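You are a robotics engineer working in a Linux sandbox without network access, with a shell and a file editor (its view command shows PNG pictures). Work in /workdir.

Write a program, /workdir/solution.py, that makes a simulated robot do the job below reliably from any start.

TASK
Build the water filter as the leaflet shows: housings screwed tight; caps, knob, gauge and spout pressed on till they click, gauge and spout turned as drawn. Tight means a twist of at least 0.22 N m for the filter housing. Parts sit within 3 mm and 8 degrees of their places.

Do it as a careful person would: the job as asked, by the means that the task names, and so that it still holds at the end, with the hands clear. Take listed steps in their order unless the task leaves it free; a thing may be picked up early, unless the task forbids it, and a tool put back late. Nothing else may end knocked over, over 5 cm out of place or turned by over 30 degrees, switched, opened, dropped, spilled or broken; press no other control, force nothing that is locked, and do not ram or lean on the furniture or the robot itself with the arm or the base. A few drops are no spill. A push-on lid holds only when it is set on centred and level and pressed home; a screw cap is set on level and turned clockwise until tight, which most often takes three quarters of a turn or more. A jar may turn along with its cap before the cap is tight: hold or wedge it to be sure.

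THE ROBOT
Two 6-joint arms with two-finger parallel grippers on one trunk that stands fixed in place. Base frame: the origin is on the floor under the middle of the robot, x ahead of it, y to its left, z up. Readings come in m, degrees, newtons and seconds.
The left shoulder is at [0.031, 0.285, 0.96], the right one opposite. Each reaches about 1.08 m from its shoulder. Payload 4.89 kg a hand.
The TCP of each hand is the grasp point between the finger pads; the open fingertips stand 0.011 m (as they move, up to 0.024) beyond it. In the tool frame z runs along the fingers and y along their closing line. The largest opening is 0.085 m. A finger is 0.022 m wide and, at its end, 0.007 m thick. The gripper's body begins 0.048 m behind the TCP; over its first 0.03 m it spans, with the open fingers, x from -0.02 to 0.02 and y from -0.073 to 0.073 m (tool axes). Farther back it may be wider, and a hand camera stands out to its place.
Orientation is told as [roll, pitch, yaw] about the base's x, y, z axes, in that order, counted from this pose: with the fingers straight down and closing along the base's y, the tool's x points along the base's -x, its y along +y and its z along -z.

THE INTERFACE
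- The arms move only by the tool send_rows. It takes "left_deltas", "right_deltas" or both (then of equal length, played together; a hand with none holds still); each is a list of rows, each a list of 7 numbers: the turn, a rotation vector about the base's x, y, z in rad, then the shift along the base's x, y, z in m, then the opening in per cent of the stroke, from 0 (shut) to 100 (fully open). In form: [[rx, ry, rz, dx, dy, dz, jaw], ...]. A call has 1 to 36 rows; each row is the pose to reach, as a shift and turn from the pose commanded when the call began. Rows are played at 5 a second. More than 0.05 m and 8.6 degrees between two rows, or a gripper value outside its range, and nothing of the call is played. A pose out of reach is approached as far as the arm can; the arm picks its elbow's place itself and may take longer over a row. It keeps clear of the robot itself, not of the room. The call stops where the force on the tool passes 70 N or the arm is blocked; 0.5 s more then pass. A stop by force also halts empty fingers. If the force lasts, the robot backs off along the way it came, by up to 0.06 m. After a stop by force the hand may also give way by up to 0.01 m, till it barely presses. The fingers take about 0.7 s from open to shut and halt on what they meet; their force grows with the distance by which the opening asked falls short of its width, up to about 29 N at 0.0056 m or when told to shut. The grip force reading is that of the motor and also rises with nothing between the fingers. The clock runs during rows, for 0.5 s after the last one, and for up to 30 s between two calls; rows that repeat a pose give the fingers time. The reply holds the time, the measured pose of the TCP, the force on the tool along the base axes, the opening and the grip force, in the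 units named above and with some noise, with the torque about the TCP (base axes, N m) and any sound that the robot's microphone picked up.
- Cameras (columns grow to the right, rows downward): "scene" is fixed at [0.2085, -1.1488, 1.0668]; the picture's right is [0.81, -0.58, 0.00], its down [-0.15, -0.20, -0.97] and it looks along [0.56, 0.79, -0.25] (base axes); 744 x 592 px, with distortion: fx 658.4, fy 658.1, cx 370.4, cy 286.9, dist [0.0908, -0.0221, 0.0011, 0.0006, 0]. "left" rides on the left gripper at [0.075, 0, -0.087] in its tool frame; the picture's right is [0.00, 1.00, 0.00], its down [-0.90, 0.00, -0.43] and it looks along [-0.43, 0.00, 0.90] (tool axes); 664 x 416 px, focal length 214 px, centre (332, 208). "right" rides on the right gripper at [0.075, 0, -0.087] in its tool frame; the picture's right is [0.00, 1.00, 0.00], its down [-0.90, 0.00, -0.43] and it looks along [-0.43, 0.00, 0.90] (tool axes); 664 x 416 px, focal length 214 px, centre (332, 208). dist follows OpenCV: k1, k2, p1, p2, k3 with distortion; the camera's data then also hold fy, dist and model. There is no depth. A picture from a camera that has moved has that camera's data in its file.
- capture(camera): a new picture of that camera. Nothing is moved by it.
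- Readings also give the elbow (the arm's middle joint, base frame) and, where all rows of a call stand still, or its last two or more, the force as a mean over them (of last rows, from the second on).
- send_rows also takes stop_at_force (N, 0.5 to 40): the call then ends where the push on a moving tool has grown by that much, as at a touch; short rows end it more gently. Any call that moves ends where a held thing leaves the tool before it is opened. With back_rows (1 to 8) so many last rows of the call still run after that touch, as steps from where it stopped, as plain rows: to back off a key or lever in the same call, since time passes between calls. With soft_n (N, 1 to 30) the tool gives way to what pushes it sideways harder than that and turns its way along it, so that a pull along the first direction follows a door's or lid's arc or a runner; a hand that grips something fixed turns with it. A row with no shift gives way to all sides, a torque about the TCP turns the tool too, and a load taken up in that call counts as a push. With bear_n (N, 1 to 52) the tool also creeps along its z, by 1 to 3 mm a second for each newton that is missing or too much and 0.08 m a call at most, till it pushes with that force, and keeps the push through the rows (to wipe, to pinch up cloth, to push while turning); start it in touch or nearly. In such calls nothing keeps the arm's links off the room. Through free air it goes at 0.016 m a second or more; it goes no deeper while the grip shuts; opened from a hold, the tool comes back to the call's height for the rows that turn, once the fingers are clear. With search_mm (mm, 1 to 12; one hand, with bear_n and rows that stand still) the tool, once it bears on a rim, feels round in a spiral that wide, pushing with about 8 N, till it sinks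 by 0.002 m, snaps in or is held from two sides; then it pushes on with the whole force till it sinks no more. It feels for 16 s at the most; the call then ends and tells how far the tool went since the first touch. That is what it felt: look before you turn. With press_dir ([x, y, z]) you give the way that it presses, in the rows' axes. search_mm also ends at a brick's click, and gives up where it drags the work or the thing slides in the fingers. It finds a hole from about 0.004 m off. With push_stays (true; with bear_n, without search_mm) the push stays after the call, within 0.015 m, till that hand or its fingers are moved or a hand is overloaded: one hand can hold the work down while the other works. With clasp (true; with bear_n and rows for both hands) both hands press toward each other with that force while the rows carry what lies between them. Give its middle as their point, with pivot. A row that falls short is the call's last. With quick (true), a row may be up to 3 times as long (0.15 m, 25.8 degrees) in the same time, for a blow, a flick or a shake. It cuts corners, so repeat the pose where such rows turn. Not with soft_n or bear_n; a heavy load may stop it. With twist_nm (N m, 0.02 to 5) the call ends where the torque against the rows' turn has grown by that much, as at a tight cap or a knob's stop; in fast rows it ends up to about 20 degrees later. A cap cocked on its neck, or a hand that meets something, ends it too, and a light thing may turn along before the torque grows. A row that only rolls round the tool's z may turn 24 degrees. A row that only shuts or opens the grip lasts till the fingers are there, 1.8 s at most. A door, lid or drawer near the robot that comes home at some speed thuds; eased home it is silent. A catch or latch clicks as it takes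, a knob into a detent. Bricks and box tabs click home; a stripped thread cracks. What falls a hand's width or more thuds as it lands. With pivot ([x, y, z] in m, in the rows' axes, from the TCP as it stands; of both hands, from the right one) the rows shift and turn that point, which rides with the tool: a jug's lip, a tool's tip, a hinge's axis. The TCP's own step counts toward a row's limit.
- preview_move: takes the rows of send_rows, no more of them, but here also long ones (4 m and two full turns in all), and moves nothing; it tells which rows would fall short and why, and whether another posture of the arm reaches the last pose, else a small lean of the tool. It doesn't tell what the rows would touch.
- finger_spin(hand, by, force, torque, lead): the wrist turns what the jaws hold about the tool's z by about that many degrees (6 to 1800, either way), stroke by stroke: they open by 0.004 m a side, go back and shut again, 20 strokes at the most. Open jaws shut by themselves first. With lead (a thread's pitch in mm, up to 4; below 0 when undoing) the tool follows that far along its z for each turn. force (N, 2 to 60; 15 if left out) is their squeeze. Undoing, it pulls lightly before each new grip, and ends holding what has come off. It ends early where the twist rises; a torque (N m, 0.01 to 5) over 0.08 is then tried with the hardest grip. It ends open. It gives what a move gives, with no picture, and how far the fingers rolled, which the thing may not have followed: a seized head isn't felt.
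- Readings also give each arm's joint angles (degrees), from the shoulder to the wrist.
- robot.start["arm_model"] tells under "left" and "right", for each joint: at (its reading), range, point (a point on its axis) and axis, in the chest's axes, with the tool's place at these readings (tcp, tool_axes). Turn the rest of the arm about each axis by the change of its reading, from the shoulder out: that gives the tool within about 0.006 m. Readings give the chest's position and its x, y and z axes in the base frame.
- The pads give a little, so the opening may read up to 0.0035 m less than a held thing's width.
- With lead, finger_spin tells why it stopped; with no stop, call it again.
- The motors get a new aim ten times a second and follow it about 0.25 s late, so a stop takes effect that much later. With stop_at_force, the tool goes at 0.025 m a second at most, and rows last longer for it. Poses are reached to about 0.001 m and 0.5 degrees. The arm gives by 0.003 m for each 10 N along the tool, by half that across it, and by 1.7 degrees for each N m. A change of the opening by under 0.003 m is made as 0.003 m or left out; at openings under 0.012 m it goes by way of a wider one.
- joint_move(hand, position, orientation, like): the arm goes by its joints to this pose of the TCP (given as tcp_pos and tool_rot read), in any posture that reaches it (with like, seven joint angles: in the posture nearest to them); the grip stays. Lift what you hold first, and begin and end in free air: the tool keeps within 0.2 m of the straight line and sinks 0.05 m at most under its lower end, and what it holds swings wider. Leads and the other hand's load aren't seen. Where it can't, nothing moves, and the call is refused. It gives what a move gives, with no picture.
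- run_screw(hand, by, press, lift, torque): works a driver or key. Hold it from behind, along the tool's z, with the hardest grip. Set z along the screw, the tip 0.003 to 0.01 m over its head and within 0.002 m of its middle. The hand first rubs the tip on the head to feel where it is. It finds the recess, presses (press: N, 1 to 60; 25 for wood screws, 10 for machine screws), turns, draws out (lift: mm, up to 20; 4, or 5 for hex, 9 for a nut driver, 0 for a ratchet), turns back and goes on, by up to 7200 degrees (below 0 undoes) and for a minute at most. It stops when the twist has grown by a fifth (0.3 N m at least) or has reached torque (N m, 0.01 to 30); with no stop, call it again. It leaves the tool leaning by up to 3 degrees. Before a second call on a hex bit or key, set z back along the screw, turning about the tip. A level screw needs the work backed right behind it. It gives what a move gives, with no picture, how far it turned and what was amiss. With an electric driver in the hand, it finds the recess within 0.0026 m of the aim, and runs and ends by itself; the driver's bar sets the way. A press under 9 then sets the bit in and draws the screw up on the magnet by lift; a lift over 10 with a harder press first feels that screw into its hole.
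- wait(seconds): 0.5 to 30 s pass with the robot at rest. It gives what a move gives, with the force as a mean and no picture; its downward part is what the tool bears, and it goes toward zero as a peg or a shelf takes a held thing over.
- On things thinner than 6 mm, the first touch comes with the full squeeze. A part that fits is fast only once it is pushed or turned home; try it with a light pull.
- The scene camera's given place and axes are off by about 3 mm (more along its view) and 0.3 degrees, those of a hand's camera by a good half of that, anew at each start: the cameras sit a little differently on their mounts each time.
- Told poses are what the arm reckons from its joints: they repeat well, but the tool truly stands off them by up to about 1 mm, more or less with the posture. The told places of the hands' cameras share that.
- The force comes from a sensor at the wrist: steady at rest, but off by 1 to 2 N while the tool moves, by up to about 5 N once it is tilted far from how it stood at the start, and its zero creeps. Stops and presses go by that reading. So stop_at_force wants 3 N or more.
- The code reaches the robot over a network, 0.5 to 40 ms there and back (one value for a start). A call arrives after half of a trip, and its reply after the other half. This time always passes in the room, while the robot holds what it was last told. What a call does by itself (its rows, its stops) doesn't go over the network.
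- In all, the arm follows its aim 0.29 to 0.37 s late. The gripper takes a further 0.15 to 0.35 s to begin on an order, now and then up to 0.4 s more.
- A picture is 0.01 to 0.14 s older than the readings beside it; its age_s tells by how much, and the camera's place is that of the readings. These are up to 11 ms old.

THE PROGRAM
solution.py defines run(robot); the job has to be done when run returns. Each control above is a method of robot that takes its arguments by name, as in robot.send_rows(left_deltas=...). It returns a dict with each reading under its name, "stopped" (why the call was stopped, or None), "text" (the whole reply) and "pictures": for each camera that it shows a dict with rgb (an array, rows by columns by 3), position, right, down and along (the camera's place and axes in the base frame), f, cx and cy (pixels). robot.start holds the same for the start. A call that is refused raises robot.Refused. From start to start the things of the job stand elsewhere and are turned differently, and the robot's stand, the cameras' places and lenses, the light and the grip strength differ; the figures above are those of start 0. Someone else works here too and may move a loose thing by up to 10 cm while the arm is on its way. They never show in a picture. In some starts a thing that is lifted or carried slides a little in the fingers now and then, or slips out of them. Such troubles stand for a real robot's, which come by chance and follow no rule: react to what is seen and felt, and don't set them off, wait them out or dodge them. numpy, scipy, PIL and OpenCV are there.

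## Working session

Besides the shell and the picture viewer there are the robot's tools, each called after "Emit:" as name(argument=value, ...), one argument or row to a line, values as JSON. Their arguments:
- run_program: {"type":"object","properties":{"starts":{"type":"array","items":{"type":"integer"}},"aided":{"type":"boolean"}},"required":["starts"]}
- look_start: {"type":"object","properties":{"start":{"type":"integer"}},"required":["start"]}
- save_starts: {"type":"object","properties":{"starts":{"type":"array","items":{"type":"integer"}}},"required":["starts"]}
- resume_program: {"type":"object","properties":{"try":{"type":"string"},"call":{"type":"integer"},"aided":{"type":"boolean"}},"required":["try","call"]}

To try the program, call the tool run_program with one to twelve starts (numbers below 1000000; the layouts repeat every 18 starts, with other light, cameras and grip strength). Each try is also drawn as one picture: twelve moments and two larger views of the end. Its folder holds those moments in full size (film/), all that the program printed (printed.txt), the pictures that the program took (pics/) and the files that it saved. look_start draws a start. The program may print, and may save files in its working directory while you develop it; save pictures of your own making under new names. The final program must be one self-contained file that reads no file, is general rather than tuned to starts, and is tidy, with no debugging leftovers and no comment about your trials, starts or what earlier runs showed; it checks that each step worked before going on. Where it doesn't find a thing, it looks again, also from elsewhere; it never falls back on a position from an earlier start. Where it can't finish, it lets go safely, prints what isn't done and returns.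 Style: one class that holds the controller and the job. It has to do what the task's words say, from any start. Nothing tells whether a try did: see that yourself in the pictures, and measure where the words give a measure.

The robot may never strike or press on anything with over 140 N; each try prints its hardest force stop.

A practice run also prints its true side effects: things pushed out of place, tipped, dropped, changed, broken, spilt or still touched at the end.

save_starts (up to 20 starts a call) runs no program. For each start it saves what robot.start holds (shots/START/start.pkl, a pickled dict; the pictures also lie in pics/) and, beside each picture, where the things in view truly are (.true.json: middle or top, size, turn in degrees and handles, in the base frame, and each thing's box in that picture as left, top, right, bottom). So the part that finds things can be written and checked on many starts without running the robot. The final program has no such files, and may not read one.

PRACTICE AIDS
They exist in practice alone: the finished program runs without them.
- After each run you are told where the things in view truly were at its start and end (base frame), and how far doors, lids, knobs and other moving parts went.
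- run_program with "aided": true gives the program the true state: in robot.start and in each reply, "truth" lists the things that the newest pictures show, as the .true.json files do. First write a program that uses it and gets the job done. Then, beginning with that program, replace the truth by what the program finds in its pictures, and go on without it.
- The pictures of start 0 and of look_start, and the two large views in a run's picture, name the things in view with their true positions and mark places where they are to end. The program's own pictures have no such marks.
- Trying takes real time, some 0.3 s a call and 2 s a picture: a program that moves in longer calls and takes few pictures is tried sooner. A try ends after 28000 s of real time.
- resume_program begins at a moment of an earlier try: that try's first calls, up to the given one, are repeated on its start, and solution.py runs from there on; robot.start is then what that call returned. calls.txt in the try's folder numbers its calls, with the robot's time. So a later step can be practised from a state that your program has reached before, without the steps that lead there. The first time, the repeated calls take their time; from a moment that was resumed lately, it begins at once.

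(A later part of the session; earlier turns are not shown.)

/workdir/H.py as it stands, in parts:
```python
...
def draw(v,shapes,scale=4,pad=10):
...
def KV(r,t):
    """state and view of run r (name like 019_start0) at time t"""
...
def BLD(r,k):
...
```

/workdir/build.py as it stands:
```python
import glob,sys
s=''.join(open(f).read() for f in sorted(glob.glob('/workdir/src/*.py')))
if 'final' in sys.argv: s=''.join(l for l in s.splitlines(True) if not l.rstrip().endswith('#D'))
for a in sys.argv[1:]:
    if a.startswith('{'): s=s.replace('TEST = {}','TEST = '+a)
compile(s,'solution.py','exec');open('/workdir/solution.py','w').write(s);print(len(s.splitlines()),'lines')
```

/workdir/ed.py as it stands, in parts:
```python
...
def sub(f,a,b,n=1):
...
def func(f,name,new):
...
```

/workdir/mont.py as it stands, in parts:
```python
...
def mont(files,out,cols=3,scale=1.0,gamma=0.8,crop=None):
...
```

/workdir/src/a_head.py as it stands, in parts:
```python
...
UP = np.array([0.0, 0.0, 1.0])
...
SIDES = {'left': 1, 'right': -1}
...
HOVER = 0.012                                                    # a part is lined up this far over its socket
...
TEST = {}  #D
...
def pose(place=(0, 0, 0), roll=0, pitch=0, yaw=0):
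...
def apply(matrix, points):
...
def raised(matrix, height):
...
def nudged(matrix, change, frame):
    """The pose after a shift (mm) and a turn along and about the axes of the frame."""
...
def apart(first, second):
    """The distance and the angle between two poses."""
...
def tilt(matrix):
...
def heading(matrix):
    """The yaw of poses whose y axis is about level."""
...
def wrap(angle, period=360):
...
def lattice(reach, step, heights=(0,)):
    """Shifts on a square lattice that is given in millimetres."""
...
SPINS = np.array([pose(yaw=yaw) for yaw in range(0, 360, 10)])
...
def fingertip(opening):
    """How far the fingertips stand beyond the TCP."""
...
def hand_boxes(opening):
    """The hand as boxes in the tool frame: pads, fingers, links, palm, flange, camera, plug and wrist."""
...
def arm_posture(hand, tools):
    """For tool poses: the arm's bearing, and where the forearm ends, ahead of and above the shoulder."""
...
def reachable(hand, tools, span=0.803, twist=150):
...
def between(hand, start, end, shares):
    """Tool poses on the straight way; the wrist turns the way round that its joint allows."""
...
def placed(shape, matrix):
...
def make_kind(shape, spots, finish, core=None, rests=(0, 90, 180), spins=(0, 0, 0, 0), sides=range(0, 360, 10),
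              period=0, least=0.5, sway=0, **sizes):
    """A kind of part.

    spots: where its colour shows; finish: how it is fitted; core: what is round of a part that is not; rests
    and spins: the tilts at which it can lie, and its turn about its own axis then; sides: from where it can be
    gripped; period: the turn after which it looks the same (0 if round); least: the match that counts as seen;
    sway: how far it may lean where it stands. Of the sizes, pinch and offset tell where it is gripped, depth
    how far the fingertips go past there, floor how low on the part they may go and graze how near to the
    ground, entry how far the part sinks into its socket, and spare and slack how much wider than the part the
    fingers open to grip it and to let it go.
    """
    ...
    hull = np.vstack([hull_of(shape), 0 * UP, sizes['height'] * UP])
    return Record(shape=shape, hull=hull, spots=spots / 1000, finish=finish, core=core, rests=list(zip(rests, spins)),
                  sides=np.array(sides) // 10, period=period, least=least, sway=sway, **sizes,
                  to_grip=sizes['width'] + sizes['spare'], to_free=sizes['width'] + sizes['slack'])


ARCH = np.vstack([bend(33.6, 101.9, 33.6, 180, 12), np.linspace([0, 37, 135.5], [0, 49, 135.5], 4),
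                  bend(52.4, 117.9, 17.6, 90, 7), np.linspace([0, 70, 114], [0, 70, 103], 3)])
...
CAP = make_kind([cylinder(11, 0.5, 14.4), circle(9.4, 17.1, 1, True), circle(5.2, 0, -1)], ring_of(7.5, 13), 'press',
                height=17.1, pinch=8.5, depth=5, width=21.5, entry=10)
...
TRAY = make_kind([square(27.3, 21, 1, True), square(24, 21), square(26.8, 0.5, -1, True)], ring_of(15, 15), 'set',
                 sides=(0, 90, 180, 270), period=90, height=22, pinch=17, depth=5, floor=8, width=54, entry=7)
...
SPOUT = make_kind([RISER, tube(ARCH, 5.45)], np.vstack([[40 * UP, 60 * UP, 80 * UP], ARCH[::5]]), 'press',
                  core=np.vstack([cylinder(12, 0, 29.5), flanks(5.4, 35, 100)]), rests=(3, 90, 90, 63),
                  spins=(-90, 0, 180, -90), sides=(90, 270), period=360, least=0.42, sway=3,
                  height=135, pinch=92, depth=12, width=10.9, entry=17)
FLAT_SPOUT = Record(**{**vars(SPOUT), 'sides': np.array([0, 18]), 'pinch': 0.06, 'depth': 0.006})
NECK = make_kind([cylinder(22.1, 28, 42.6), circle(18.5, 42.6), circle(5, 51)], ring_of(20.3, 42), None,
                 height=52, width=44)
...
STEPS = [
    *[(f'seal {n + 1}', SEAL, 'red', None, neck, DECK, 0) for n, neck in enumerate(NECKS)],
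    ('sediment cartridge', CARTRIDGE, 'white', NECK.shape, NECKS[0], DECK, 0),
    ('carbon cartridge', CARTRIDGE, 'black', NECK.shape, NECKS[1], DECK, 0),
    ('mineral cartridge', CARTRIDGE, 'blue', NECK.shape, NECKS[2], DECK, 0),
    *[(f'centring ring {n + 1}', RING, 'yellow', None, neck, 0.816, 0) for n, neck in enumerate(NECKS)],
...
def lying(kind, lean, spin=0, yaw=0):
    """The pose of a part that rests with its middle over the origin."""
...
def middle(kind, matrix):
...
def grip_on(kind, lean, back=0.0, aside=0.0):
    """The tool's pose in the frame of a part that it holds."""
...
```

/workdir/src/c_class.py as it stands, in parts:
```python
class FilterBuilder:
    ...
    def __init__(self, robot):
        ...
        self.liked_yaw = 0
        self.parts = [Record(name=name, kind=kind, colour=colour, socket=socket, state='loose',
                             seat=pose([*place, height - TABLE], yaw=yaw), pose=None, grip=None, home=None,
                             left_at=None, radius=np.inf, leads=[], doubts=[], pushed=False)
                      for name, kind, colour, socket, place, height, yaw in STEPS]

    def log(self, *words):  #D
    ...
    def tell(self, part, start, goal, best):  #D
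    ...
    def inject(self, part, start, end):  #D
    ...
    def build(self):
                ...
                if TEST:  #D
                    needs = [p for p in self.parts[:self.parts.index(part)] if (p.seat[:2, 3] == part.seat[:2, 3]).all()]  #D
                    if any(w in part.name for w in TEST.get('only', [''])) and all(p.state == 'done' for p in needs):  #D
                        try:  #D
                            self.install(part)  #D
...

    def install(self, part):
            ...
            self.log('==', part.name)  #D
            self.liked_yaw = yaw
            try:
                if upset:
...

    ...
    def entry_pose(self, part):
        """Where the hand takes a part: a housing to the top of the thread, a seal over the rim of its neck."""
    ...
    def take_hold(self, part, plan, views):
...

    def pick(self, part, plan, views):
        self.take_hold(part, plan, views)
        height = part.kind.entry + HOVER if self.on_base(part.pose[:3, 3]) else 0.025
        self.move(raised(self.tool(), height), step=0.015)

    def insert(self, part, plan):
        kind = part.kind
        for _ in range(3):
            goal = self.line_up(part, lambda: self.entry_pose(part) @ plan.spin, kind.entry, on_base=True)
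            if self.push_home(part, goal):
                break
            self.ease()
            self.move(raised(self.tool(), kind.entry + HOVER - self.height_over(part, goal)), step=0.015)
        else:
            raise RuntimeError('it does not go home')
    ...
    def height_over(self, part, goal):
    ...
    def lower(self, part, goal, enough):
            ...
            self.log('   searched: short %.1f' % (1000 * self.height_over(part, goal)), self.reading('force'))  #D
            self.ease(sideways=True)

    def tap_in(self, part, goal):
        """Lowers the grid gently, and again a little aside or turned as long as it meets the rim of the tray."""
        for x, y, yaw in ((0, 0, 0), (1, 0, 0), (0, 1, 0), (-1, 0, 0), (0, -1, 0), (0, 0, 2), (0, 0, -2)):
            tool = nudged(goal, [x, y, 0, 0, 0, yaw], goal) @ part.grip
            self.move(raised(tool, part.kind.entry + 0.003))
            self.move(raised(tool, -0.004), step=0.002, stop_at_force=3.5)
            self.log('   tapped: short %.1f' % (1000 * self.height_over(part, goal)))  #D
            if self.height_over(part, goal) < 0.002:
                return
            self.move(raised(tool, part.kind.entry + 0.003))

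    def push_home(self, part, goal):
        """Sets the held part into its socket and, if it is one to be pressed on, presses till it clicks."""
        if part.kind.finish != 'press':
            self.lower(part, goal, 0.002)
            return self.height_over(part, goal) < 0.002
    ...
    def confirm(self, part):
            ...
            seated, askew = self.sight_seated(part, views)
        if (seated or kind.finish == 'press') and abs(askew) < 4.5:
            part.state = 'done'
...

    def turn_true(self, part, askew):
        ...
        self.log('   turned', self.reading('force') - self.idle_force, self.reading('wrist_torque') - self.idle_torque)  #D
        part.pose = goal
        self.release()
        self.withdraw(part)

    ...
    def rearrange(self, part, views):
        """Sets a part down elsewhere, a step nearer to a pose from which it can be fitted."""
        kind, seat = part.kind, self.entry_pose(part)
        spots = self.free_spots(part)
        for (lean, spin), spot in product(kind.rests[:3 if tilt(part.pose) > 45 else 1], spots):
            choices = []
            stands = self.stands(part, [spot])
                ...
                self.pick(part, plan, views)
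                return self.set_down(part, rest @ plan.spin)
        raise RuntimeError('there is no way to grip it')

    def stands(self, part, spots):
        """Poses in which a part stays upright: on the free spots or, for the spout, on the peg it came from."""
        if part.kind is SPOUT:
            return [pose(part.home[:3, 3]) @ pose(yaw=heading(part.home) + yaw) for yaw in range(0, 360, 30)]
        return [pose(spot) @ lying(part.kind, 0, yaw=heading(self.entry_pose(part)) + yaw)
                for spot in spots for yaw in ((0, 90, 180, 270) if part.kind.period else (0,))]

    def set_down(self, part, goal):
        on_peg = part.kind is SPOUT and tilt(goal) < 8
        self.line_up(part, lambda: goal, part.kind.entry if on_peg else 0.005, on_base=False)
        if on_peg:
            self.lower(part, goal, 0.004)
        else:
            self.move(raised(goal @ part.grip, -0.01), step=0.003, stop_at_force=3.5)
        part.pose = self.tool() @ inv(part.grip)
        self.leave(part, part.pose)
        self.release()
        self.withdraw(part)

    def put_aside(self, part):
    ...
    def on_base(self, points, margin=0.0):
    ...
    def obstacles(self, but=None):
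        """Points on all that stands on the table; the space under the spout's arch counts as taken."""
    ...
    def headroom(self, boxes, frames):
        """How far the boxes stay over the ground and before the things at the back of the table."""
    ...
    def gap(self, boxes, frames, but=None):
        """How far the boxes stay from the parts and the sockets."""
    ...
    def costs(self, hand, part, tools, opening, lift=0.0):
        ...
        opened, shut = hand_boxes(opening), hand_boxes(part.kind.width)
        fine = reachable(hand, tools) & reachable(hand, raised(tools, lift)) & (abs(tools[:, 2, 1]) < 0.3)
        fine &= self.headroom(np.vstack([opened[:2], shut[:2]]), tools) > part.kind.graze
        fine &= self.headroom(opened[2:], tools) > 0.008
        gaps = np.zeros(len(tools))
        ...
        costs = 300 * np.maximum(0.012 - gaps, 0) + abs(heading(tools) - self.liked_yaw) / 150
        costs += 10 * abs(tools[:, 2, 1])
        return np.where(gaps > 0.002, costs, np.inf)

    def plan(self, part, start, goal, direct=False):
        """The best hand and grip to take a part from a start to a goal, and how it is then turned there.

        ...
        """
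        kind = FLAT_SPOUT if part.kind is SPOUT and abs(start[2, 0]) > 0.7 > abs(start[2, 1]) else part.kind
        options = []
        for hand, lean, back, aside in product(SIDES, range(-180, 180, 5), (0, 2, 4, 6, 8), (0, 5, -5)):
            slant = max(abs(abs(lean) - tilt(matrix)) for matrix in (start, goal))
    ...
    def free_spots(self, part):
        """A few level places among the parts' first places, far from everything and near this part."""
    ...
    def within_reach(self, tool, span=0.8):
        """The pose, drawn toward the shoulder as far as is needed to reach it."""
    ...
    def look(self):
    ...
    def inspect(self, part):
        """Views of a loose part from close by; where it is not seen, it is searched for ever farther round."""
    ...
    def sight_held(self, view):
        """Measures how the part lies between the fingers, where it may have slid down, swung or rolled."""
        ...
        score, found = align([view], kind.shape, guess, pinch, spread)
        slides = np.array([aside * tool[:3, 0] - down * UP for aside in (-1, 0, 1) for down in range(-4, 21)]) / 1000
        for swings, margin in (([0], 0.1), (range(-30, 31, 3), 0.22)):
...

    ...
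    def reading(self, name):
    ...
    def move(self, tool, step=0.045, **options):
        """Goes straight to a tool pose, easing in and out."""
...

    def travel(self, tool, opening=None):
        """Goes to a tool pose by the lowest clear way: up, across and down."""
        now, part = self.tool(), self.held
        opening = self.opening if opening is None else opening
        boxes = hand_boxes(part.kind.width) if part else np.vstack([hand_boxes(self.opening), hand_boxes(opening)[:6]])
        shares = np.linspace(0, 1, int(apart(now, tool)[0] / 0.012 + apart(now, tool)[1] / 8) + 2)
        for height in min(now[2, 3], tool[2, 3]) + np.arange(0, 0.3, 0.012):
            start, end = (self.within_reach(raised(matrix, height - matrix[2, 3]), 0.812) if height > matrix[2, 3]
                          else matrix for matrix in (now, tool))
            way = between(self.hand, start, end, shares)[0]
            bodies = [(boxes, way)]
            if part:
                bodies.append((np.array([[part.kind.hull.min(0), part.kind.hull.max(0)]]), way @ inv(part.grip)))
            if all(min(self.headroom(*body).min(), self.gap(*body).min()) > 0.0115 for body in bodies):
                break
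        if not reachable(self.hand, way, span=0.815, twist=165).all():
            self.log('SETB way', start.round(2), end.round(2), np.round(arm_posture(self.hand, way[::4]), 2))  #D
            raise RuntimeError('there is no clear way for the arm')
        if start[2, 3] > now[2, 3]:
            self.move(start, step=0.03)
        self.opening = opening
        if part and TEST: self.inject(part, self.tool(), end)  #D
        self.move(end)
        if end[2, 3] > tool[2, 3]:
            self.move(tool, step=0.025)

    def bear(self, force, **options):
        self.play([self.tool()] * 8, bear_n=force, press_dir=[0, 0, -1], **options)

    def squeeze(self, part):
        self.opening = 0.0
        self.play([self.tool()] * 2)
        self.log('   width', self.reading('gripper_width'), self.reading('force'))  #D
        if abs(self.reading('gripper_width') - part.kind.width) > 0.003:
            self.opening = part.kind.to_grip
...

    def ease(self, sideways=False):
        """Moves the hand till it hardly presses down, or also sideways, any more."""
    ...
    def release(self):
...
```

```bash
cd /workdir && cat > t23.py <<'EOF'
from H import *
r='022_start15'
k,v=KV(r,486.1);B=BLD(r,k);k2,v2=KV(r,501.5)
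tray=B.parts[17];sp=B.parts[19];print(tray.name,sp.pose)
g=[p for p in k2['parts'] if p['name']=='drip tray'][0]['grip'];tray.grip=g
now=raised(tray.pose@g,.025);tool=k2['tool'];print(now,tool)
B.held=tray;B.opening=0;B.tool=lambda:cur[0];cur=[now]
def mv(t,**o):
    way=between(B.hand,cur[0],t,np.linspace(0,1,12))[0]
    print('move',t[:3,3].round(3),'hand gap',(1000*B.gap(hand_boxes(.054),way)).round(),'part gap',(1000*B.gap(np.array([[TRAY.hull.min(0),TRAY.hull.max(0)]]),way@inv(g))).round());cur[0]=t
B.move=mv;B.travel(tool)
way=np.array([raised(tray.pose@g,h) for h in np.linspace(.06,0,5)]);print((1000*B.gap(hand_boxes(.066),way,tray)).round())
print(apply(sp.pose,ARCH[[0,12,-1]]/1000))
ims=[draw(v,[placed(SPOUT.shape,sp.pose)],3,40)]
for t in (414.6,481.3):
    k3,v3=KV(r,t);ims.append(draw(v3,[placed(SPOUT.shape,sp.pose)],3,40))
mont(ims,'m.png',gamma=1)
EOF
python3 t23.py
```

```text
drip tray [[-1.   -0.    0.    0.75]
 [ 0.   -1.   -0.05 -0.38]
 [ 0.   -0.05  1.    0.72]
 [ 0.    0.    0.    1.  ]]
[[-0.18 -0.98  0.11  0.75]
 [-0.85  0.21  0.49 -0.48]
 [-0.5  -0.   -0.87  0.78]
 [ 0.    0.    0.    1.  ]] [[-0.86 -0.01  0.51  0.7 ]
 [-0.01  1.    0.01 -0.29]
 [-0.51  0.   -0.86  0.8 ]
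 [-0.    0.   -0.    1.  ]]
move [ 0.74 -0.48  0.91] hand gap [20. 21. 20. 21. 21. 20. 20. 22. 26. 32. 40. 49.] part gap [ 0.  0.  0.  0.  0.  0.  0.  0.  0.  0.  7. 18.]
move [ 0.7  -0.29  0.91] hand gap [50. 41. 33. 29. 28. 28. 31. 39. 52. 67. 83. 98.] part gap [18. 17. 17. 17. 17. 19. 22. 26. 36. 48. 61. 73.]
move [ 0.7  -0.29  0.8 ] hand gap [88. 82. 77. 72. 68. 65. 63. 62. 59. 49. 39. 28.] part gap [132. 121. 111. 100.  90.  80.  69.  59.  48.  38.  28.  17.]
[27. 27. 27. 20.  8.]
[[ 0.75 -0.39  0.82]
 [ 0.75 -0.43  0.85]
 [ 0.75 -0.46  0.82]]
```

View /workdir/m.png

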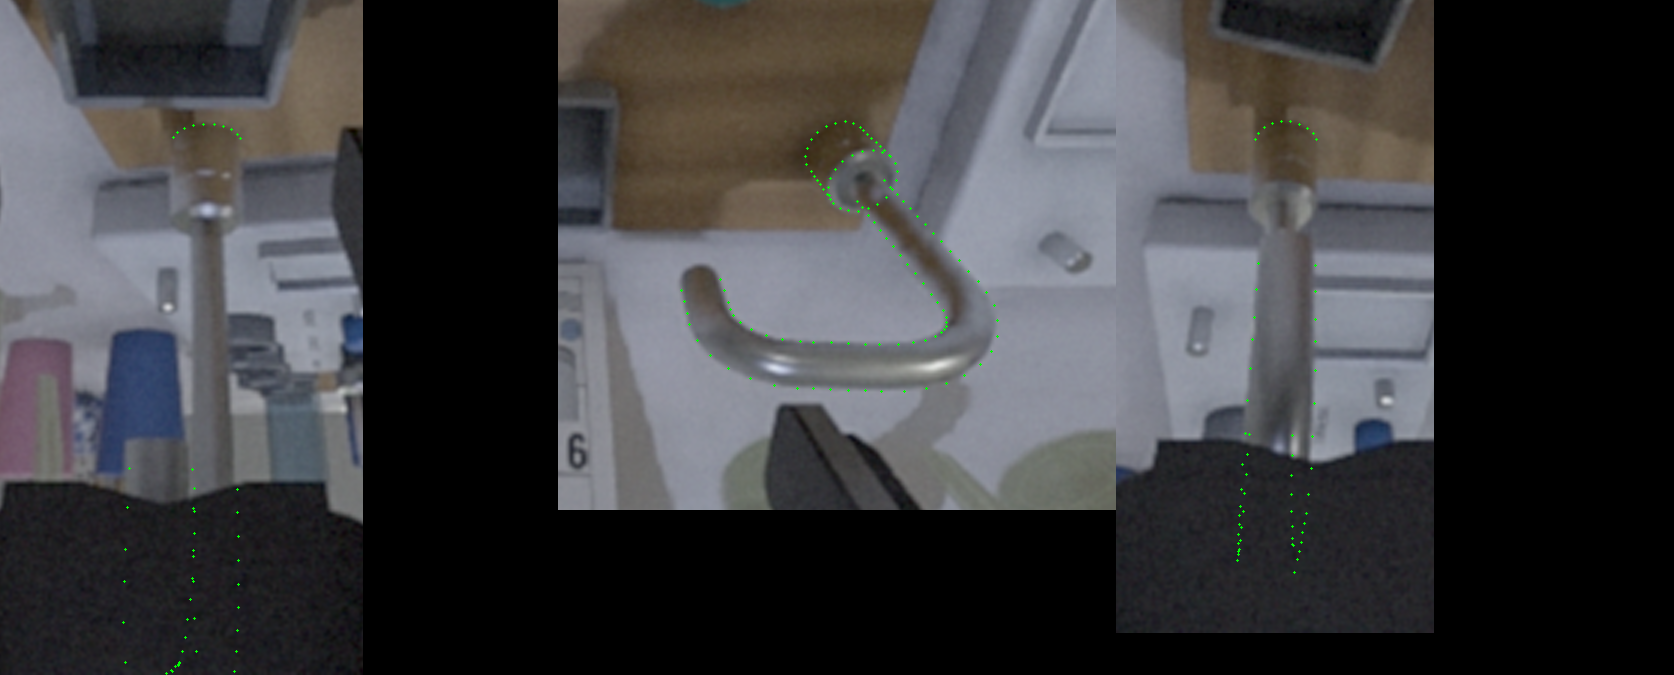

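```bash
cd /workdir && for s in 12 15 16; do echo "-- $s"; grep -a "askew\|turned\|pop\|== gauge\|== spout\|== drip tray" runs/022_start$s/log.txt | grep -v "seat off" | sed 's/  */ /g' | awk '{$2="";printf "%s |", $0}' | cut -c1-900; echo; done; grep -ah "askew" runs/01[89]*/log.txt | grep -v "askew 0.0" | awk '{print $NF}' | sort -n | tr '\n' ' ' | cut -c1-900
```

```text
-- 12
775.8  == gauge |813.2  askew 10.0 |818.9  askew 10.0 |827.6  turned [-0.6 -0.3 0.5] [ 0.05 -0.04 0.03] |830.4  == gauge |830.4  askew 4.0 |838.9  askew 4.0 |838.9  == drip tray |863.1  == drip tray |939.9  == spout |974.6  askew 11.0 |981.6  askew 10.4 |992.8  turned [ 1.4 -0.7 0.2] [0.41 0.14 0.21] |996.3  == spout |996.3  askew 10.1 |1002.7  askew 9.9 |1014.1  turned [ 1.1 2.5 -0.1] [ 0.34 -0.08 0.2 ] |1017.8  == spout |1017.8  askew 10.2 |1024.3  askew 10.1 |1035.7  * pop None |1035.7  turned [ 1.8 2. -0.1] [ 0.23 -0.12 -0.02] |1039.4  == spout |1039.4  askew 8.0 |1045.3  askew 8.5 |1058.6  turned [1.1 0.1 0.3] [0.24 0.07 0.14] |1062.2  == spout |1062.2  askew 8.0 |1070.8  askew 8.2 |1081.3  turned [ 2.1 -0.9 0.2] [0.18 0.08 0.13] |1085.0  == spout |1085.0  askew 8.1 |1092.1  askew 8.4 |1106.8  turned [ 0.5 -0.9 0.1] [ 0.17 -0.03 0.14] |1110.4  == spout |1110.4  askew 8.2 |1120.4  as

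-- 15
348.9  == gauge |382.4  askew 10.0 |388.7  askew 10.0 |400.1  turned [-2.6 -2.5 0.3] [-0.05 0.03 0.03] |402.9  == gauge |402.9  askew 4.0 |409.2  askew 4.0 |409.2  == drip tray |432.7  == drip tray |576.2  == drip tray |675.4  == drip tray |822.7  == drip tray |967.4  == drip tray |1111.9  == drip tray |1260.1  == drip tray |1394.8  == drip tray |1534.6  == drip tray |1671.6  == drip tray |1810.6  == drip tray |1954.3  == drip tray |2110.1  == drip tray |2266.2  == spout |2606.0  == spout |2608.3  == spout |2608.3  == spout |2608.3  == spout |2608.3  == spout |2608.3  == spout |2608.3  == spout |2608.3  == spout |2608.3  == spout |2608.3  == spout |2608.3  == spout |2608.3  == spout |2608.3  == spout |

-- 16
451.0  == gauge |485.5  askew 13.0 |491.8  askew 12.0 |502.8  turned [-0.3 0.4 -0.6] [-0.01 -0.05 -0.09] |505.8  == gauge |505.8  askew 11.0 |511.8  askew 10.0 |522.9  turned [0.4 0.3 0.1] [-0.05 0. -0.27] |525.9  == gauge |525.9  askew 10.0 |532.0  askew 8.0 |542.9  turned [ 0.9 0.6 -0.5] [-0.06 0.09 -0.18] |545.9  == gauge |545.9  askew 7.0 |553.9  askew 6.0 |562.4  turned [ 0.1 0.4 -0.3] [-0.06 -0.03 0.03] |565.4  == gauge |565.4  askew 0.0 |565.4  == drip tray |591.0  == drip tray |639.1  == drip tray |701.8  == drip tray |764.5  == drip tray |827.3  == drip tray |890.2  == drip tray |953.1  == drip tray |1016.1  == drip tray |1078.9  == drip tray |1141.7  == drip tray |1204.4  == drip tray |1267.2  == drip tray |1330.1  == drip tray |1424.6  == spout |1463.4  askew 12.4 |1470.7  askew 12.4 |1482.1  * pop None |1482.1  turned [1.3 0.5 0.1] [ 0.14 -0.04 0. ] |1485.9  == spout |1485.9 
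```

```bash
cd /workdir && cat > e8.py <<'EOF'
from ed import *
sub('c', '''            self.ease(sideways=True)

    def tap_in''', '''            self.ease(sideways=True)
            if kind.period == 360 and part.state == 'loose' and self.height_over(part, goal) < enough:
                self.aim(part, goal)

    def aim(self, part, goal):
        """Turns the gauge or the spout, which may have rolled in the fingers, on its post till it points as drawn."""
        for _ in range(3):
            self.sight_held(self.look())
            found = self.tool() @ inv(part.grip)
            askew = wrap(heading(found) - heading(self.base @ part.seat))
            self.log('   aim: askew %.1f' % askew)  #D
            tool = nudged(self.tool(), [0, 0, 0, 0, 0, -askew], pose(found[:3, 3]))
            if abs(askew) < 2.5 or self.gap(hand_boxes(part.kind.to_free), tool[None])[0] < 0.001:
                return
            self.move(tool, twist_nm=0.5)

    def tap_in''')
sub('c', "def aim(self, part, goal):", "def aim(self, part):")
sub('c', "self.aim(part, goal)", "self.aim(part)")
sub('c', "and abs(askew) < 4.5:", "and abs(askew) < 6:")
sub('c', '''        part.pose = goal
        self.release()
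''', '''        self.bear(26)  # a twist can spring the catch
        part.pose = goal
        self.release()
''')
sub('c', "for down in range(-4, 21)]) / 1000", "for down in range(-12, 21)]) / 1000")
func('c', 'pick', '''
    def pick(self, part, plan, views):
        """Grips a part, lifts it a little and, if it is under the spout's arch or rubs on a thing, takes it aside."""
        self.take_hold(part, plan, views)
        height = part.kind.entry + HOVER if self.on_base(part.pose[:3, 3]) else 0.025
        self.move(raised(self.tool(), height), step=0.015)
        shifts = sorted(lattice(50, 10), key=norm)
        tools = np.array([pose(shift) @ self.tool() for shift in shifts])
        gaps = self.gap(part.kind.box, tools @ inv(part.grip))
        if gaps[0] < 0.002:
            gaps = np.minimum(gaps, self.gap(hand_boxes(part.kind.width), tools))
            self.log('   aside', shifts[np.argmax((gaps > 0.008) & reachable(self.hand, tools))])  #D
            self.move(tools[np.argmax((gaps > 0.008) & reachable(self.hand, tools))], step=0.01)
''')
sub('a', '''    return Record(shape=shape, hull=hull, spots=spots / 1000, finish=finish, core=core, rests=list(zip(rests, spins)),
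                  sides=np.array(sides) // 10, period=period, least=least, sway=sway, **sizes,
                  to_grip=sizes['width'] + sizes['spare'], to_free=sizes['width'] + sizes['slack'])''',
'''    return Record(shape=shape, hull=hull, box=np.array([[hull.min(0), hull.max(0)]]), spots=spots / 1000, finish=finish,
                  core=core, rests=list(zip(rests, spins)), sides=np.array(sides) // 10, period=period, least=least,
                  sway=sway, **sizes, to_grip=sizes['width'] + sizes['spare'], to_free=sizes['width'] + sizes['slack'])''')
func('c', 'travel', '''
    def travel(self, tool, opening=None):
        """Goes to a tool pose by the lowest clear way: up, across and down."""
        now, part = self.tool(), self.held
        opening = self.opening if opening is None else opening
        boxes = hand_boxes(part.kind.width) if part else np.vstack([hand_boxes(self.opening), hand_boxes(opening)[:6]])
        shares = np.linspace(0, 1, int(apart(now, tool)[0] / 0.012 + apart(now, tool)[1] / 8) + 2)
        ends = None
        for height in min(now[2, 3], tool[2, 3]) + np.arange(0, 0.3, 0.012):
            for span in (0.812, 0.78, 0.74):
                start, end = (self.within_reach(raised(matrix, height - matrix[2, 3]), span) if height > matrix[2, 3]
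                              else matrix for matrix in (now, tool))
                way = between(self.hand, start, end, shares)[0]
                if reachable(self.hand, way, span=0.815, twist=165).all():
                    break
            else:
                continue
            ends = start, end
            bodies = [(boxes, way), (part.kind.box, way @ inv(part.grip))] if part else [(boxes, way)]
            if all(min(self.headroom(*body).min(), self.gap(*body).min()) > 0.0115 for body in bodies):
                break
        if not ends:
            self.log('SETB way', start.round(2), end.round(2), np.round(arm_posture(self.hand, way[::4]), 2))  #D
            raise RuntimeError('there is no way for the arm')
        start, end = ends
        if start[2, 3] > now[2, 3]:
            self.move(start, step=0.03)
        self.opening = opening
        if part and TEST: self.inject(part, self.tool(), end)  #D
        self.move(end)
        if end[2, 3] > tool[2, 3]:
            self.move(tool, step=0.025)
''')
sub('a', "NECK = make_kind(", "UPTURNED_TRAY = Record(**{**vars(TRAY), 'pinch': 0.007, 'floor': -np.inf})\nNECK = make_kind(")
sub('c', '''        kind = FLAT_SPOUT if part.kind is SPOUT and abs(start[2, 0]) > 0.7 > abs(start[2, 1]) else part.kind
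        options = []
''', '''        kind, options = part.kind, []
        if kind is SPOUT and abs(start[2, 0]) > 0.7 > abs(start[2, 1]):
            kind = FLAT_SPOUT
        elif kind is TRAY and tilt(start) > 135:
            kind = UPTURNED_TRAY
        elif kind is CAP and abs(start[2, 2]) + abs(goal[2, 2]) < 0.3:  # it may also be taken by its two ends
            grip = pose(kind.height / 2 * UP, roll=90) @ pose((0.003 - fingertip(kind.height)) * UP)
            options = [(6, hand, grip @ pose(yaw=yaw)) for hand in SIDES for yaw in (0, 180)]
''')
sub('c', '''        fine = reachable(hand, tools) & reachable(hand, raised(tools, lift)) & (abs(tools[:, 2, 1]) < 0.3)
''', '''        fine = reachable(hand, tools) & reachable(hand, raised(tools, lift))
        fine &= (abs(tools[:, 2, 1]) < 0.3) & (tools[:, 2, 2] < -0.5)
''')
sub('c', "costs += 10 * abs(tools[:, 2, 1])", "costs += 10 * abs(tools[:, 2, 1]) + 1 + tools[:, 2, 2]")
sub('c', "if abs(self.reading('gripper_width') - part.kind.width) > 0.003:", "widths = [part.kind.width, part.kind.height] if part.kind is CAP else part.kind.width\n        if (abs(self.reading('gripper_width') - widths) > 0.003).all():")
# harness
sub('c', '''                    needs = [p for p in self.parts[:self.parts.index(part)] if (p.seat[:2, 3] == part.seat[:2, 3]).all()]  #D
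                    if any(w in part.name for w in TEST.get('only', [''])) and all(p.state == 'done' for p in needs):  #D
''', '''                    if 'groups' in TEST: TEST['only'] = TEST['groups'][int(1e4 * abs(self.base[1, 3] * 0 + self.robot.start['right_tcp_pos'][0])) % len(TEST['groups'])]  #D
                    if any(w in part.name for w in TEST.get('only', [''])) and self.reply['time'] < TEST.get('until', 1e9):  #D
''')
sub('c', '''            self.liked_yaw = yaw
''', '''            self.tries = getattr(self, 'tries', []) + [part.name]  #D
            if TEST and (self.tries.count(part.name) > 6 or self.reply['time'] > TEST.get('until', 1e9) + 150): break  #D
            self.liked_yaw = yaw
''')
EOF
python3 e8.py && python3 build.py && (timeout 500 python3 t21.py 0 > o1.txt 2>&1 & timeout 500 python3 t21.py 1 > o2.txt 2>&1; wait); cat t21.py; tail -n 25 o1.txt o2.txt | cut -c1-200
```

```text
1688 lines
from H import *
import collections
os.chdir('tmpd');D=collections.defaultdict(list)
runs=[x.split('/')[-1] for x in sorted(glob.glob('/workdir/runs/019_*')+glob.glob('/workdir/runs/020_*'))][int(sys.argv[1])::2]
for r in runs:
  seen=set()
  for f in sorted(glob.glob(f'/workdir/runs/{r}/d_*_held.jpg')):
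    t,name=f.split('/d_')[-1].split('_')[:2];t=float(t)
    if name in seen or name=='spout': continue
    seen.add(name);k,v=KV(r,t);B=BLD(r,k);L=[];B.log=lambda *a:L.append(' '.join(map(str,a)));B.tool=lambda:k['tool']
    B.held=p=[p for p in B.parts if p.name==k['held']][0];g0=p.grip;B.sight_held(v)
    o=[l for l in L if 'other' in l];h=[l for l in L if ' held' in l][0]
    d=1000*(inv(p.grip)-inv(g0))[:3,3];m=[float(l.split()[1])-float(l.split()[3]) for l in o]
    err=np.array(h.split('err [')[1].split(']')[0].split(),float) if 'err' in h else np.full(3,np.nan)
    D[name.strip('123')].append([float(h.split()[1]),*d,*m,*err])
    if max(m)>.06 or norm(d)>2: print(r,name,t,*o,h,d.round(1))
pickle.dump(dict(D),open('/workdir/tmpd/D%s.pkl'%sys.argv[1],'wb'))
==> o1.txt <==
019_start0 centringring2 296.2       other 0.64 against 0.62 [-1.   0.   2.3]       other 0.68 against 0.62 [-2.4 -0.1  4.3]    held 0.62 [797.8 -32.8 845.6] tilt 0.3 yaw -3.2 err [-0.2  1.2 -0.4] yaw
019_start11 driptray 1126.1       other 0.42 against 0.41 [ 0.2 -0.1 -1.1]       other 0.49 against 0.41 [  1.4   0.  -15.5]    held 0.41 [ 709.  -292.6  768.1] tilt 0.3 yaw -85.3 err [-1.  -0.6  0.1]
019_start15 centringring2 322.6       other 0.57 against 0.53 [-1.  -0.1  1.3]       other 0.63 against 0.53 [-3.  -0.1  3. ]    held 0.53 [761.5 -99.7 844.7] tilt 0.9 yaw 1.0 err [-1.5 -0.7 -0.3] yaw
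019_start3 knob 998.5       other 0.38 against 0.37 [-0.3  0.1  0.7]       other 0.48 against 0.37 [-8.8  0.   0.6]    held 0.37 [ 716.9 -123.9  772.9] tilt 0.6 yaw 109.8  [0.1 0.  0.3]
020_start4 blackcap 122.8       other 0.37 against 0.34 [ 1.   0.1 -1.8]       other 0.48 against 0.34 [-3.4  0.1 -1.7]    held 0.34 [689.8 -42.1 768.9] tilt 1.1 yaw -0.0 err [ 0.8  0.9 -0.1] yaw 39 t

==> o2.txt <==
019_start1 seal1 88.9       other 0.57 against 0.55 [-0.6 -0.   1.1]       other 0.65 against 0.55 [-1.7  0.   1.3]    held 0.55 [722.1 -17.4 782. ] tilt 0.4 yaw -92.1 err [ 0.1 -1.4 -2. ] yaw -92 til
019_start16 centringring1 266.3       other 0.57 against 0.55 [-1.4 -0.2  2.7]       other 0.63 against 0.55 [-2.8 -0.2  4. ]    held 0.55 [833.1  32.1 844.8] tilt 0.2 yaw 3.4 err [ 0.1  0.1 -0.2] yaw
019_start16 centringring2 292.3       other 0.54 against 0.54 [ 0.9 -0.1 -0.3]       other 0.63 against 0.54 [-3.5 -0.3  4.3]    held 0.54 [837.4 -49.5 844.8] tilt 0.6 yaw 3.3 err [-1.6 -0.5 -0.2] yaw
019_start16 bluecap 1123.3       other 0.56 against 0.55 [ 0.5  0.1 -2.3]       other 0.63 against 0.55 [ 1.1 -0.   0.2]    held 0.55 [ 791.8 -533.4  746.3] tilt 90.0 yaw 90.1  [-0.8  0.  -0.5]
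019_start16 driptray 1678.3       other 0.59 against -0.01 [ 2.2 -0.1  4.4]       other 0.59 against 0.59 [ 2.2 -0.1  4.4]    held 0.59 [ 790.  -249.   763.3] tilt 0.9 yaw -86.1 err [ 0.  -0.   0.3] y
020_start6 gauge 190.4       other 0.36 against 0.22 [-0.6 -0.2 -1.6]       other 0.38 against 0.36 [ 5.1 -0.2 -6.5]    held 0.36 [759.5  37.1 773.8] tilt 1.0 yaw -94.8  [-0.6 -0.2 -1.6]
```

```bash
cd /workdir && cat > t24.py <<'EOF'
from H import *
os.chdir('tmpd')
def tryit(r,t,name):
    k,v=KV(r,t);B=BLD(r,k);p=[p for p in B.parts if p.name==name][0]
    for n in range(4):
        t0=time.time();plan=B.plan(p,p.pose,B.entry_pose(p),True)
        if plan: B.tell(p,p.pose,B.entry_pose(p),plan);print('direct');break
        B.pick=lambda *a:None
        def sd(part,goal): part.pose=goal
        B.set_down=sd
        try: B.rearrange(p,[])
        except RuntimeError as e: print(e);break
        print('cpu %.0f'%(time.time()-t0))
tryit('022_start16',690,'drip tray')
tryit('022_start12',460,'blue cap')
EOF
(timeout 500 python3 dry.py 0 2 > o1.txt 2>&1 & timeout 500 python3 t24.py > o2.txt 2>&1; wait); cat o1.txt o2.txt | cut -c1-230
```

```text
_start1 855s 381 calls cpu 17: R0!5.0(4,5) R0!5.0(4,5) R0!5.0(4,5) L0 L0 L0 L0 L0 L0 L0/7 L0/7 R0/7 R5 R5 R5 R15!4.5(16,4) R5 R20!6.1(9,4) R0 R0
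_start3 876s 399 calls cpu 16: R0!5.3(3,5) R0!5.3(3,5) R0!5.3(3,5) L0 L0 L0 L0 L0 L0 L0/7 L0/7 L5/7 R5 R5 R5 R15!4.5(15,4) R5 R20!5.9(9,4) R0 R0
_start5 861s 390 calls cpu 16: R0!5.0(4,5) R0!5.0(4,5) R0!5.0(4,5) L0 L0 L0 L0 L0 L0 L0/7 L0/7 L0/7 R5 R5 R5 R15!4.5(16,4) R5 R20!6.2(8,4) R0 R0
_start7 871s 391 calls cpu 20: L0!5.6(4,5) R0!5.1(4,5) R0!5.1(4,5) L0 L0 L0 L0 L0 L0 L0/7 L0/7 L0/7 R5 R5 R5 R15!4.5(16,4) R5 R20!6.2(9,4) R0 R0
start15 873s 384 calls cpu 17: R0!5.0(4,5) R0!5.0(4,5) R0!5.0(4,5) L0 L0 L10 L0 L0 R0 L0/7 L0/7 R0/7 R5 R5 R5 R15!4.5(15,4) R5 R20!6.0(9,4) R0 R0
start17 865s 392 calls cpu 18: R0!5.1(4,5) R0!5.1(4,5) R0!5.1(4,5) L0 L0 L0 L0 L0 L0 L0/7 L0/7 L0/7 R5 R5 R5 R15!4.5(16,4) R5 R20!6.1(9,4) R0 R0
there is no way to grip it
there is no way to grip it
```

```bash
cd /workdir && cat > t25.py <<'EOF'
from H import *
os.chdir('tmpd')
def stat(B,p,tools,opening,lift):
    opened, shut = hand_boxes(opening), hand_boxes(p.kind.width);h='right'
    a=reachable(h,tools)&reachable(h,raised(tools,lift));b=(abs(tools[:,2,1])<.3)&(tools[:,2,2]<-.5)
    return [(int(i),bool(a[i]),(1000*B.headroom(np.vstack([opened[:2],shut[:2]]),tools[i:i+1])[0]).round(),(1000*B.headroom(opened[2:],tools[i:i+1])[0]).round(),(1000*B.gap(opened,tools[i:i+1],p)[0]).round(),heading(tools[i]).round()) for i in np.nonzero(b)[0]]
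k,v=KV('022_start16',690);B=BLD('022_start16',k);p=B.parts[17];print(p.pose, B.parts[19].pose[:3,3],B.back)
for lean in (135,-135,145,-145,180): print(lean,np.array(stat(B,p,p.pose@(SPINS@grip_on(UPTURNED_TRAY,lean))[TRAY.sides],TRAY.to_grip,.05)).tolist())
k,v=KV('022_start12',460);B=BLD('022_start12',k);p=B.parts[14];print(p.pose,apply(inv(B.base),middle(CAP,p.pose)))
grip = pose(CAP.height / 2 * UP, roll=90) @ pose((0.003 - fingertip(CAP.height)) * UP)
print(np.array(stat(B,p,p.pose@SPINS@grip,CAP.to_grip,.05)).tolist())
ims=[draw(v,[placed(CAP.shape,p.pose)],4,60)];k,v=KV('022_start16',690);ims.append(draw(v,[placed(TRAY.shape,k['parts'][17]['pose'])],3,80));mont(ims,'../m.png',gamma=1)
EOF
python3 t25.py
```

```text
[[-0.92  0.38 -0.    0.84]
 [ 0.38  0.92  0.   -0.39]
 [ 0.    0.   -1.    0.74]
 [ 0.    0.    0.    1.  ]] [ 0.85 -0.33  0.72] 0.9243245074751292
135 [[0.0, 0.0, 4.0, 8.0, 0.0, -23.0], [1.0, 1.0, 4.0, -11.0, 0.0, -113.0], [2.0, 0.0, 4.0, -57.0, 0.0, 157.0], [3.0, 1.0, 4.0, 8.0, 0.0, 67.0]]
-135 [[0.0, 0.0, 4.0, -57.0, 0.0, -23.0], [1.0, 1.0, 4.0, 16.0, 0.0, -113.0], [2.0, 0.0, 4.0, 16.0, 0.0, 157.0], [3.0, 1.0, 4.0, 16.0, 0.0, 67.0]]
145 [[0.0, 1.0, 5.0, 19.0, 0.0, -23.0], [1.0, 1.0, 5.0, 13.0, 0.0, -113.0], [2.0, 0.0, 5.0, -30.0, 0.0, 157.0], [3.0, 1.0, 5.0, 19.0, 0.0, 67.0]]
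-145 [[0.0, 0.0, 5.0, -4.0, 0.0, -23.0], [1.0, 1.0, 5.0, 19.0, 0.0, -113.0], [2.0, 0.0, 5.0, 19.0, 0.0, 157.0], [3.0, 1.0, 5.0, 19.0, 0.0, 67.0]]
180 [[0.0, 1.0, 10.0, 28.0, 0.0, -23.0], [1.0, 1.0, 10.0, 28.0, 0.0, -113.0], [2.0, 0.0, 10.0, 28.0, 0.0, 157.0], [3.0, 1.0, 10.0, 28.0, 0.0, 67.0]]
[[-0.   -1.    0.07  0.66]
 [ 0.    0.07  1.   -0.2 ]
 [-1.    0.    0.    0.72]
 [ 0.    0.    0.    1.  ]] [ 0.19 -0.02  0.01]
[[3.0, 0.0, -28.0, -27.0, 0.0, -4.0], [4.0, 0.0, -27.0, -17.0, 0.0, -4.0], [5.0, 1.0, -26.0, -14.0, 0.0, -4.0], [6.0, 1.0, -25.0, -11.0, 0.0, -4.0], [7.0, 1.0, -23.0, -9.0, 0.0, -4.0], [8.0, 1.0, -22.0, -6.0, 0.0, -4.0], [9.0, 1.0, -20.0, -4.0, 0.0, -4.0], [10.0, 1.0, -22.0, -6.0, 0.0, -4.0], [11.0, 1.0, -23.0, -9.0, 0.0, -4.0], [12.0, 1.0, -25.0, -11.0, 0.0, -4.0], [13.0, 1.0, -26.0, -14.0, 0.0, -4.0], [14.0, 1.0, -27.0, -21.0, 0.0, -4.0]]
```

View /workdir/m.png

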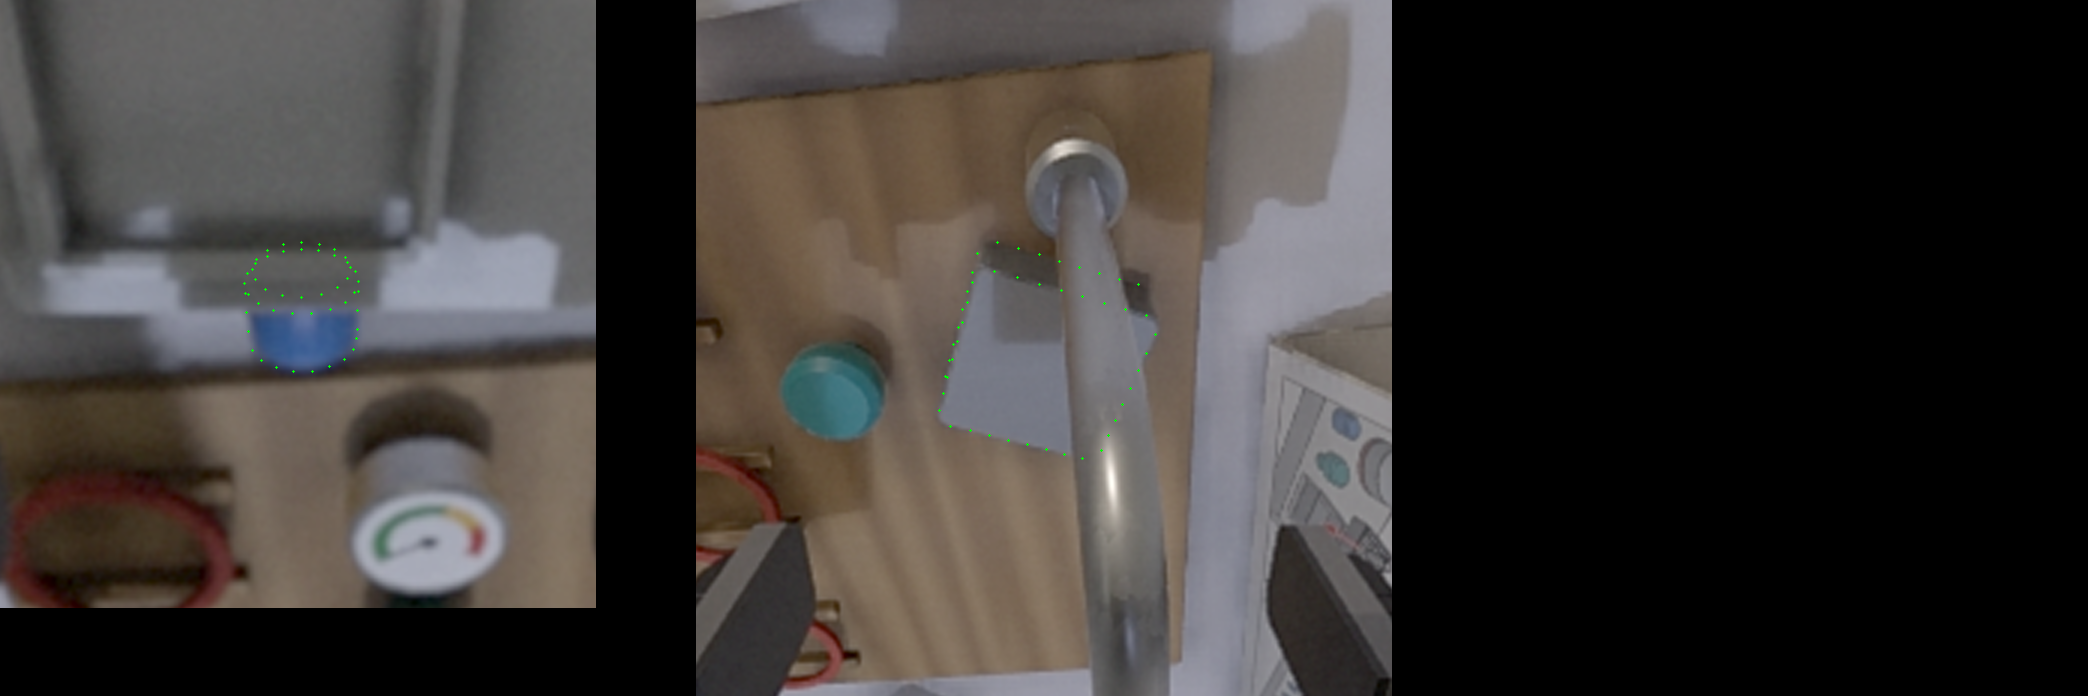

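```bash
cd /workdir && cat > e9.py <<'EOF'
from ed import *
sub('c', "for hand, lean, back, aside in product(SIDES, range(-180, 180, 5), (0, 2, 4, 6, 8), (0, 5, -5)):",
 "asides = (0, 5, -5) if direct else (0, 5, -5, 9, -9)\n        for hand, lean, back, aside in product(SIDES, range(-180, 180, 5), range(0, 9, 2), asides):")
sub('c', '''        kind, seat = part.kind, self.entry_pose(part)
        spots = self.free_spots(part)
        for (lean, spin), spot in product(kind.rests[:3 if tilt(part.pose) > 45 else 1], spots):
''', '''        kind, seat = part.kind, self.entry_pose(part)
        spots = self.free_spots(part) if self.can_grip(part) else []
        for (lean, spin), spot in product(kind.rests[:3 if tilt(part.pose) > 45 else 1], spots):
''')
sub('c', '''                return self.set_down(part, rest @ plan.spin)
        raise RuntimeError('there is no way to grip it')
''', '''                return self.set_down(part, rest @ plan.spin)
        self.make_room(part)

    def can_grip(self, part):
        return bool(self.plan(part, part.pose, part.pose))

    def make_room(self, part):
        """Moves the loose neighbour that is most in the way of the hand."""
        centre, choices = middle(part.kind, part.pose), []
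        for other in self.parts[self.parts.index(part) + 1:]:
            if other.pose is not None:
                distance = norm((apply(other.pose, other.kind.hull) - centre)[:, :2], axis=1).min()
                if distance < 0.09 and self.can_grip(other):
                    place, other.pose = other.pose, None
                    choices.append((distance - self.can_grip(part), other))
                    other.pose = place
        if not choices:
            raise RuntimeError('there is no way to grip it')
        other = min(choices, key=lambda choice: choice[0])[1]
        self.log('   make room:', other.name)  #D
        self.rearrange(other, self.inspect(other))
''')
sub('c', "        for other in self.parts[self.parts.index(part) + 1:]:\n            if other.pose is not None:", "        for other in self.parts[part.number + 1:]:\n            if other.pose is not None:")
sub('c', '''        self.parts = [Record(name=name, kind=kind, colour=colour, socket=socket, state='loose',''', '''        self.parts = [Record(number=number, name=name, kind=kind, colour=colour, socket=socket, state='loose',''')
sub('c', "for name, kind, colour, socket, place, height, yaw in STEPS]", "for number, (name, kind, colour, socket, place, height, yaw) in enumerate(STEPS)]")
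func('c', 'stands', '''
    def stands(self, part, spots):
        """Poses in which a part stays upright: on the free spots or, for the spout, on its peg and turned to the open."""
        if part.kind is SPOUT:
            stands = [pose(part.home[:3, 3], yaw=yaw) for yaw in range(0, 360, 30)]
            others = self.obstacles(part)[:, :2]
            return sorted(stands, key=lambda stand: norm(others - apply(stand, [0, 0.05, 0])[:2], axis=1).min())[-5:]
        return [pose(spot) @ lying(part.kind, 0, yaw=heading(self.entry_pose(part)) + yaw)
                for spot in spots for yaw in ((0, 90, 180, 270) if part.kind.period else (0,))]
''')
EOF
python3 e9.py && python3 build.py && cat > t24.py <<'EOF'
from H import *
os.chdir('tmpd')
def tryit(r,t,name):
    k,v=KV(r,t);B=BLD(r,k);p=[p for p in B.parts if p.name==name][0];B.inspect=lambda p:[]
    for n in range(6):
        t0=time.time();plan=B.plan(p,p.pose,B.entry_pose(p),True)
        if plan: B.tell(p,p.pose,B.entry_pose(p),plan);print('direct');break
        B.pick=lambda *a:None
        def sd(part,goal): part.pose=goal
        B.set_down=sd
        try: B.rearrange(p,[])
        except RuntimeError as e: print(e);break
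        print('cpu %.0f'%(time.time()-t0))
if sys.argv[1]=='0':tryit('022_start16',690,'drip tray')
else: tryit('022_start12',460,'blue cap')
EOF
(timeout 550 python3 t24.py 0 > o1.txt 2>&1 & timeout 550 python3 t24.py 1 > o2.txt 2>&1; wait); cat o1.txt o2.txt | cut -c1-230
```

```text
1710 lines
   rearrange 90 [ 0.83 -0.54  0.75] 60 1
   plan right cost 12.1 lean 135 yaw 67 -> -120 [ -0.   -4.7 -10.4] gaps 3 19
cpu 18
   rearrange 0 [ 0.84 -0.53  0.72] -87 4
   plan right cost 13.8 lean 45 yaw 60 -> 93 [ -0.  -20.2  24.5] gaps 3 32
cpu 4
   plan right cost 1.3 lean 0 yaw 3 -> 3 [ 0.   0.  32.6] gaps 70 8
direct
   make room: gauge
   rearrange 0 [ 0.7  -0.43  0.72] -4 4
   plan right cost 0.8 lean 0 yaw 30 -> 26 [ 0.   0.  37.5] gaps 11 39
cpu 4
there is no way to grip it
```

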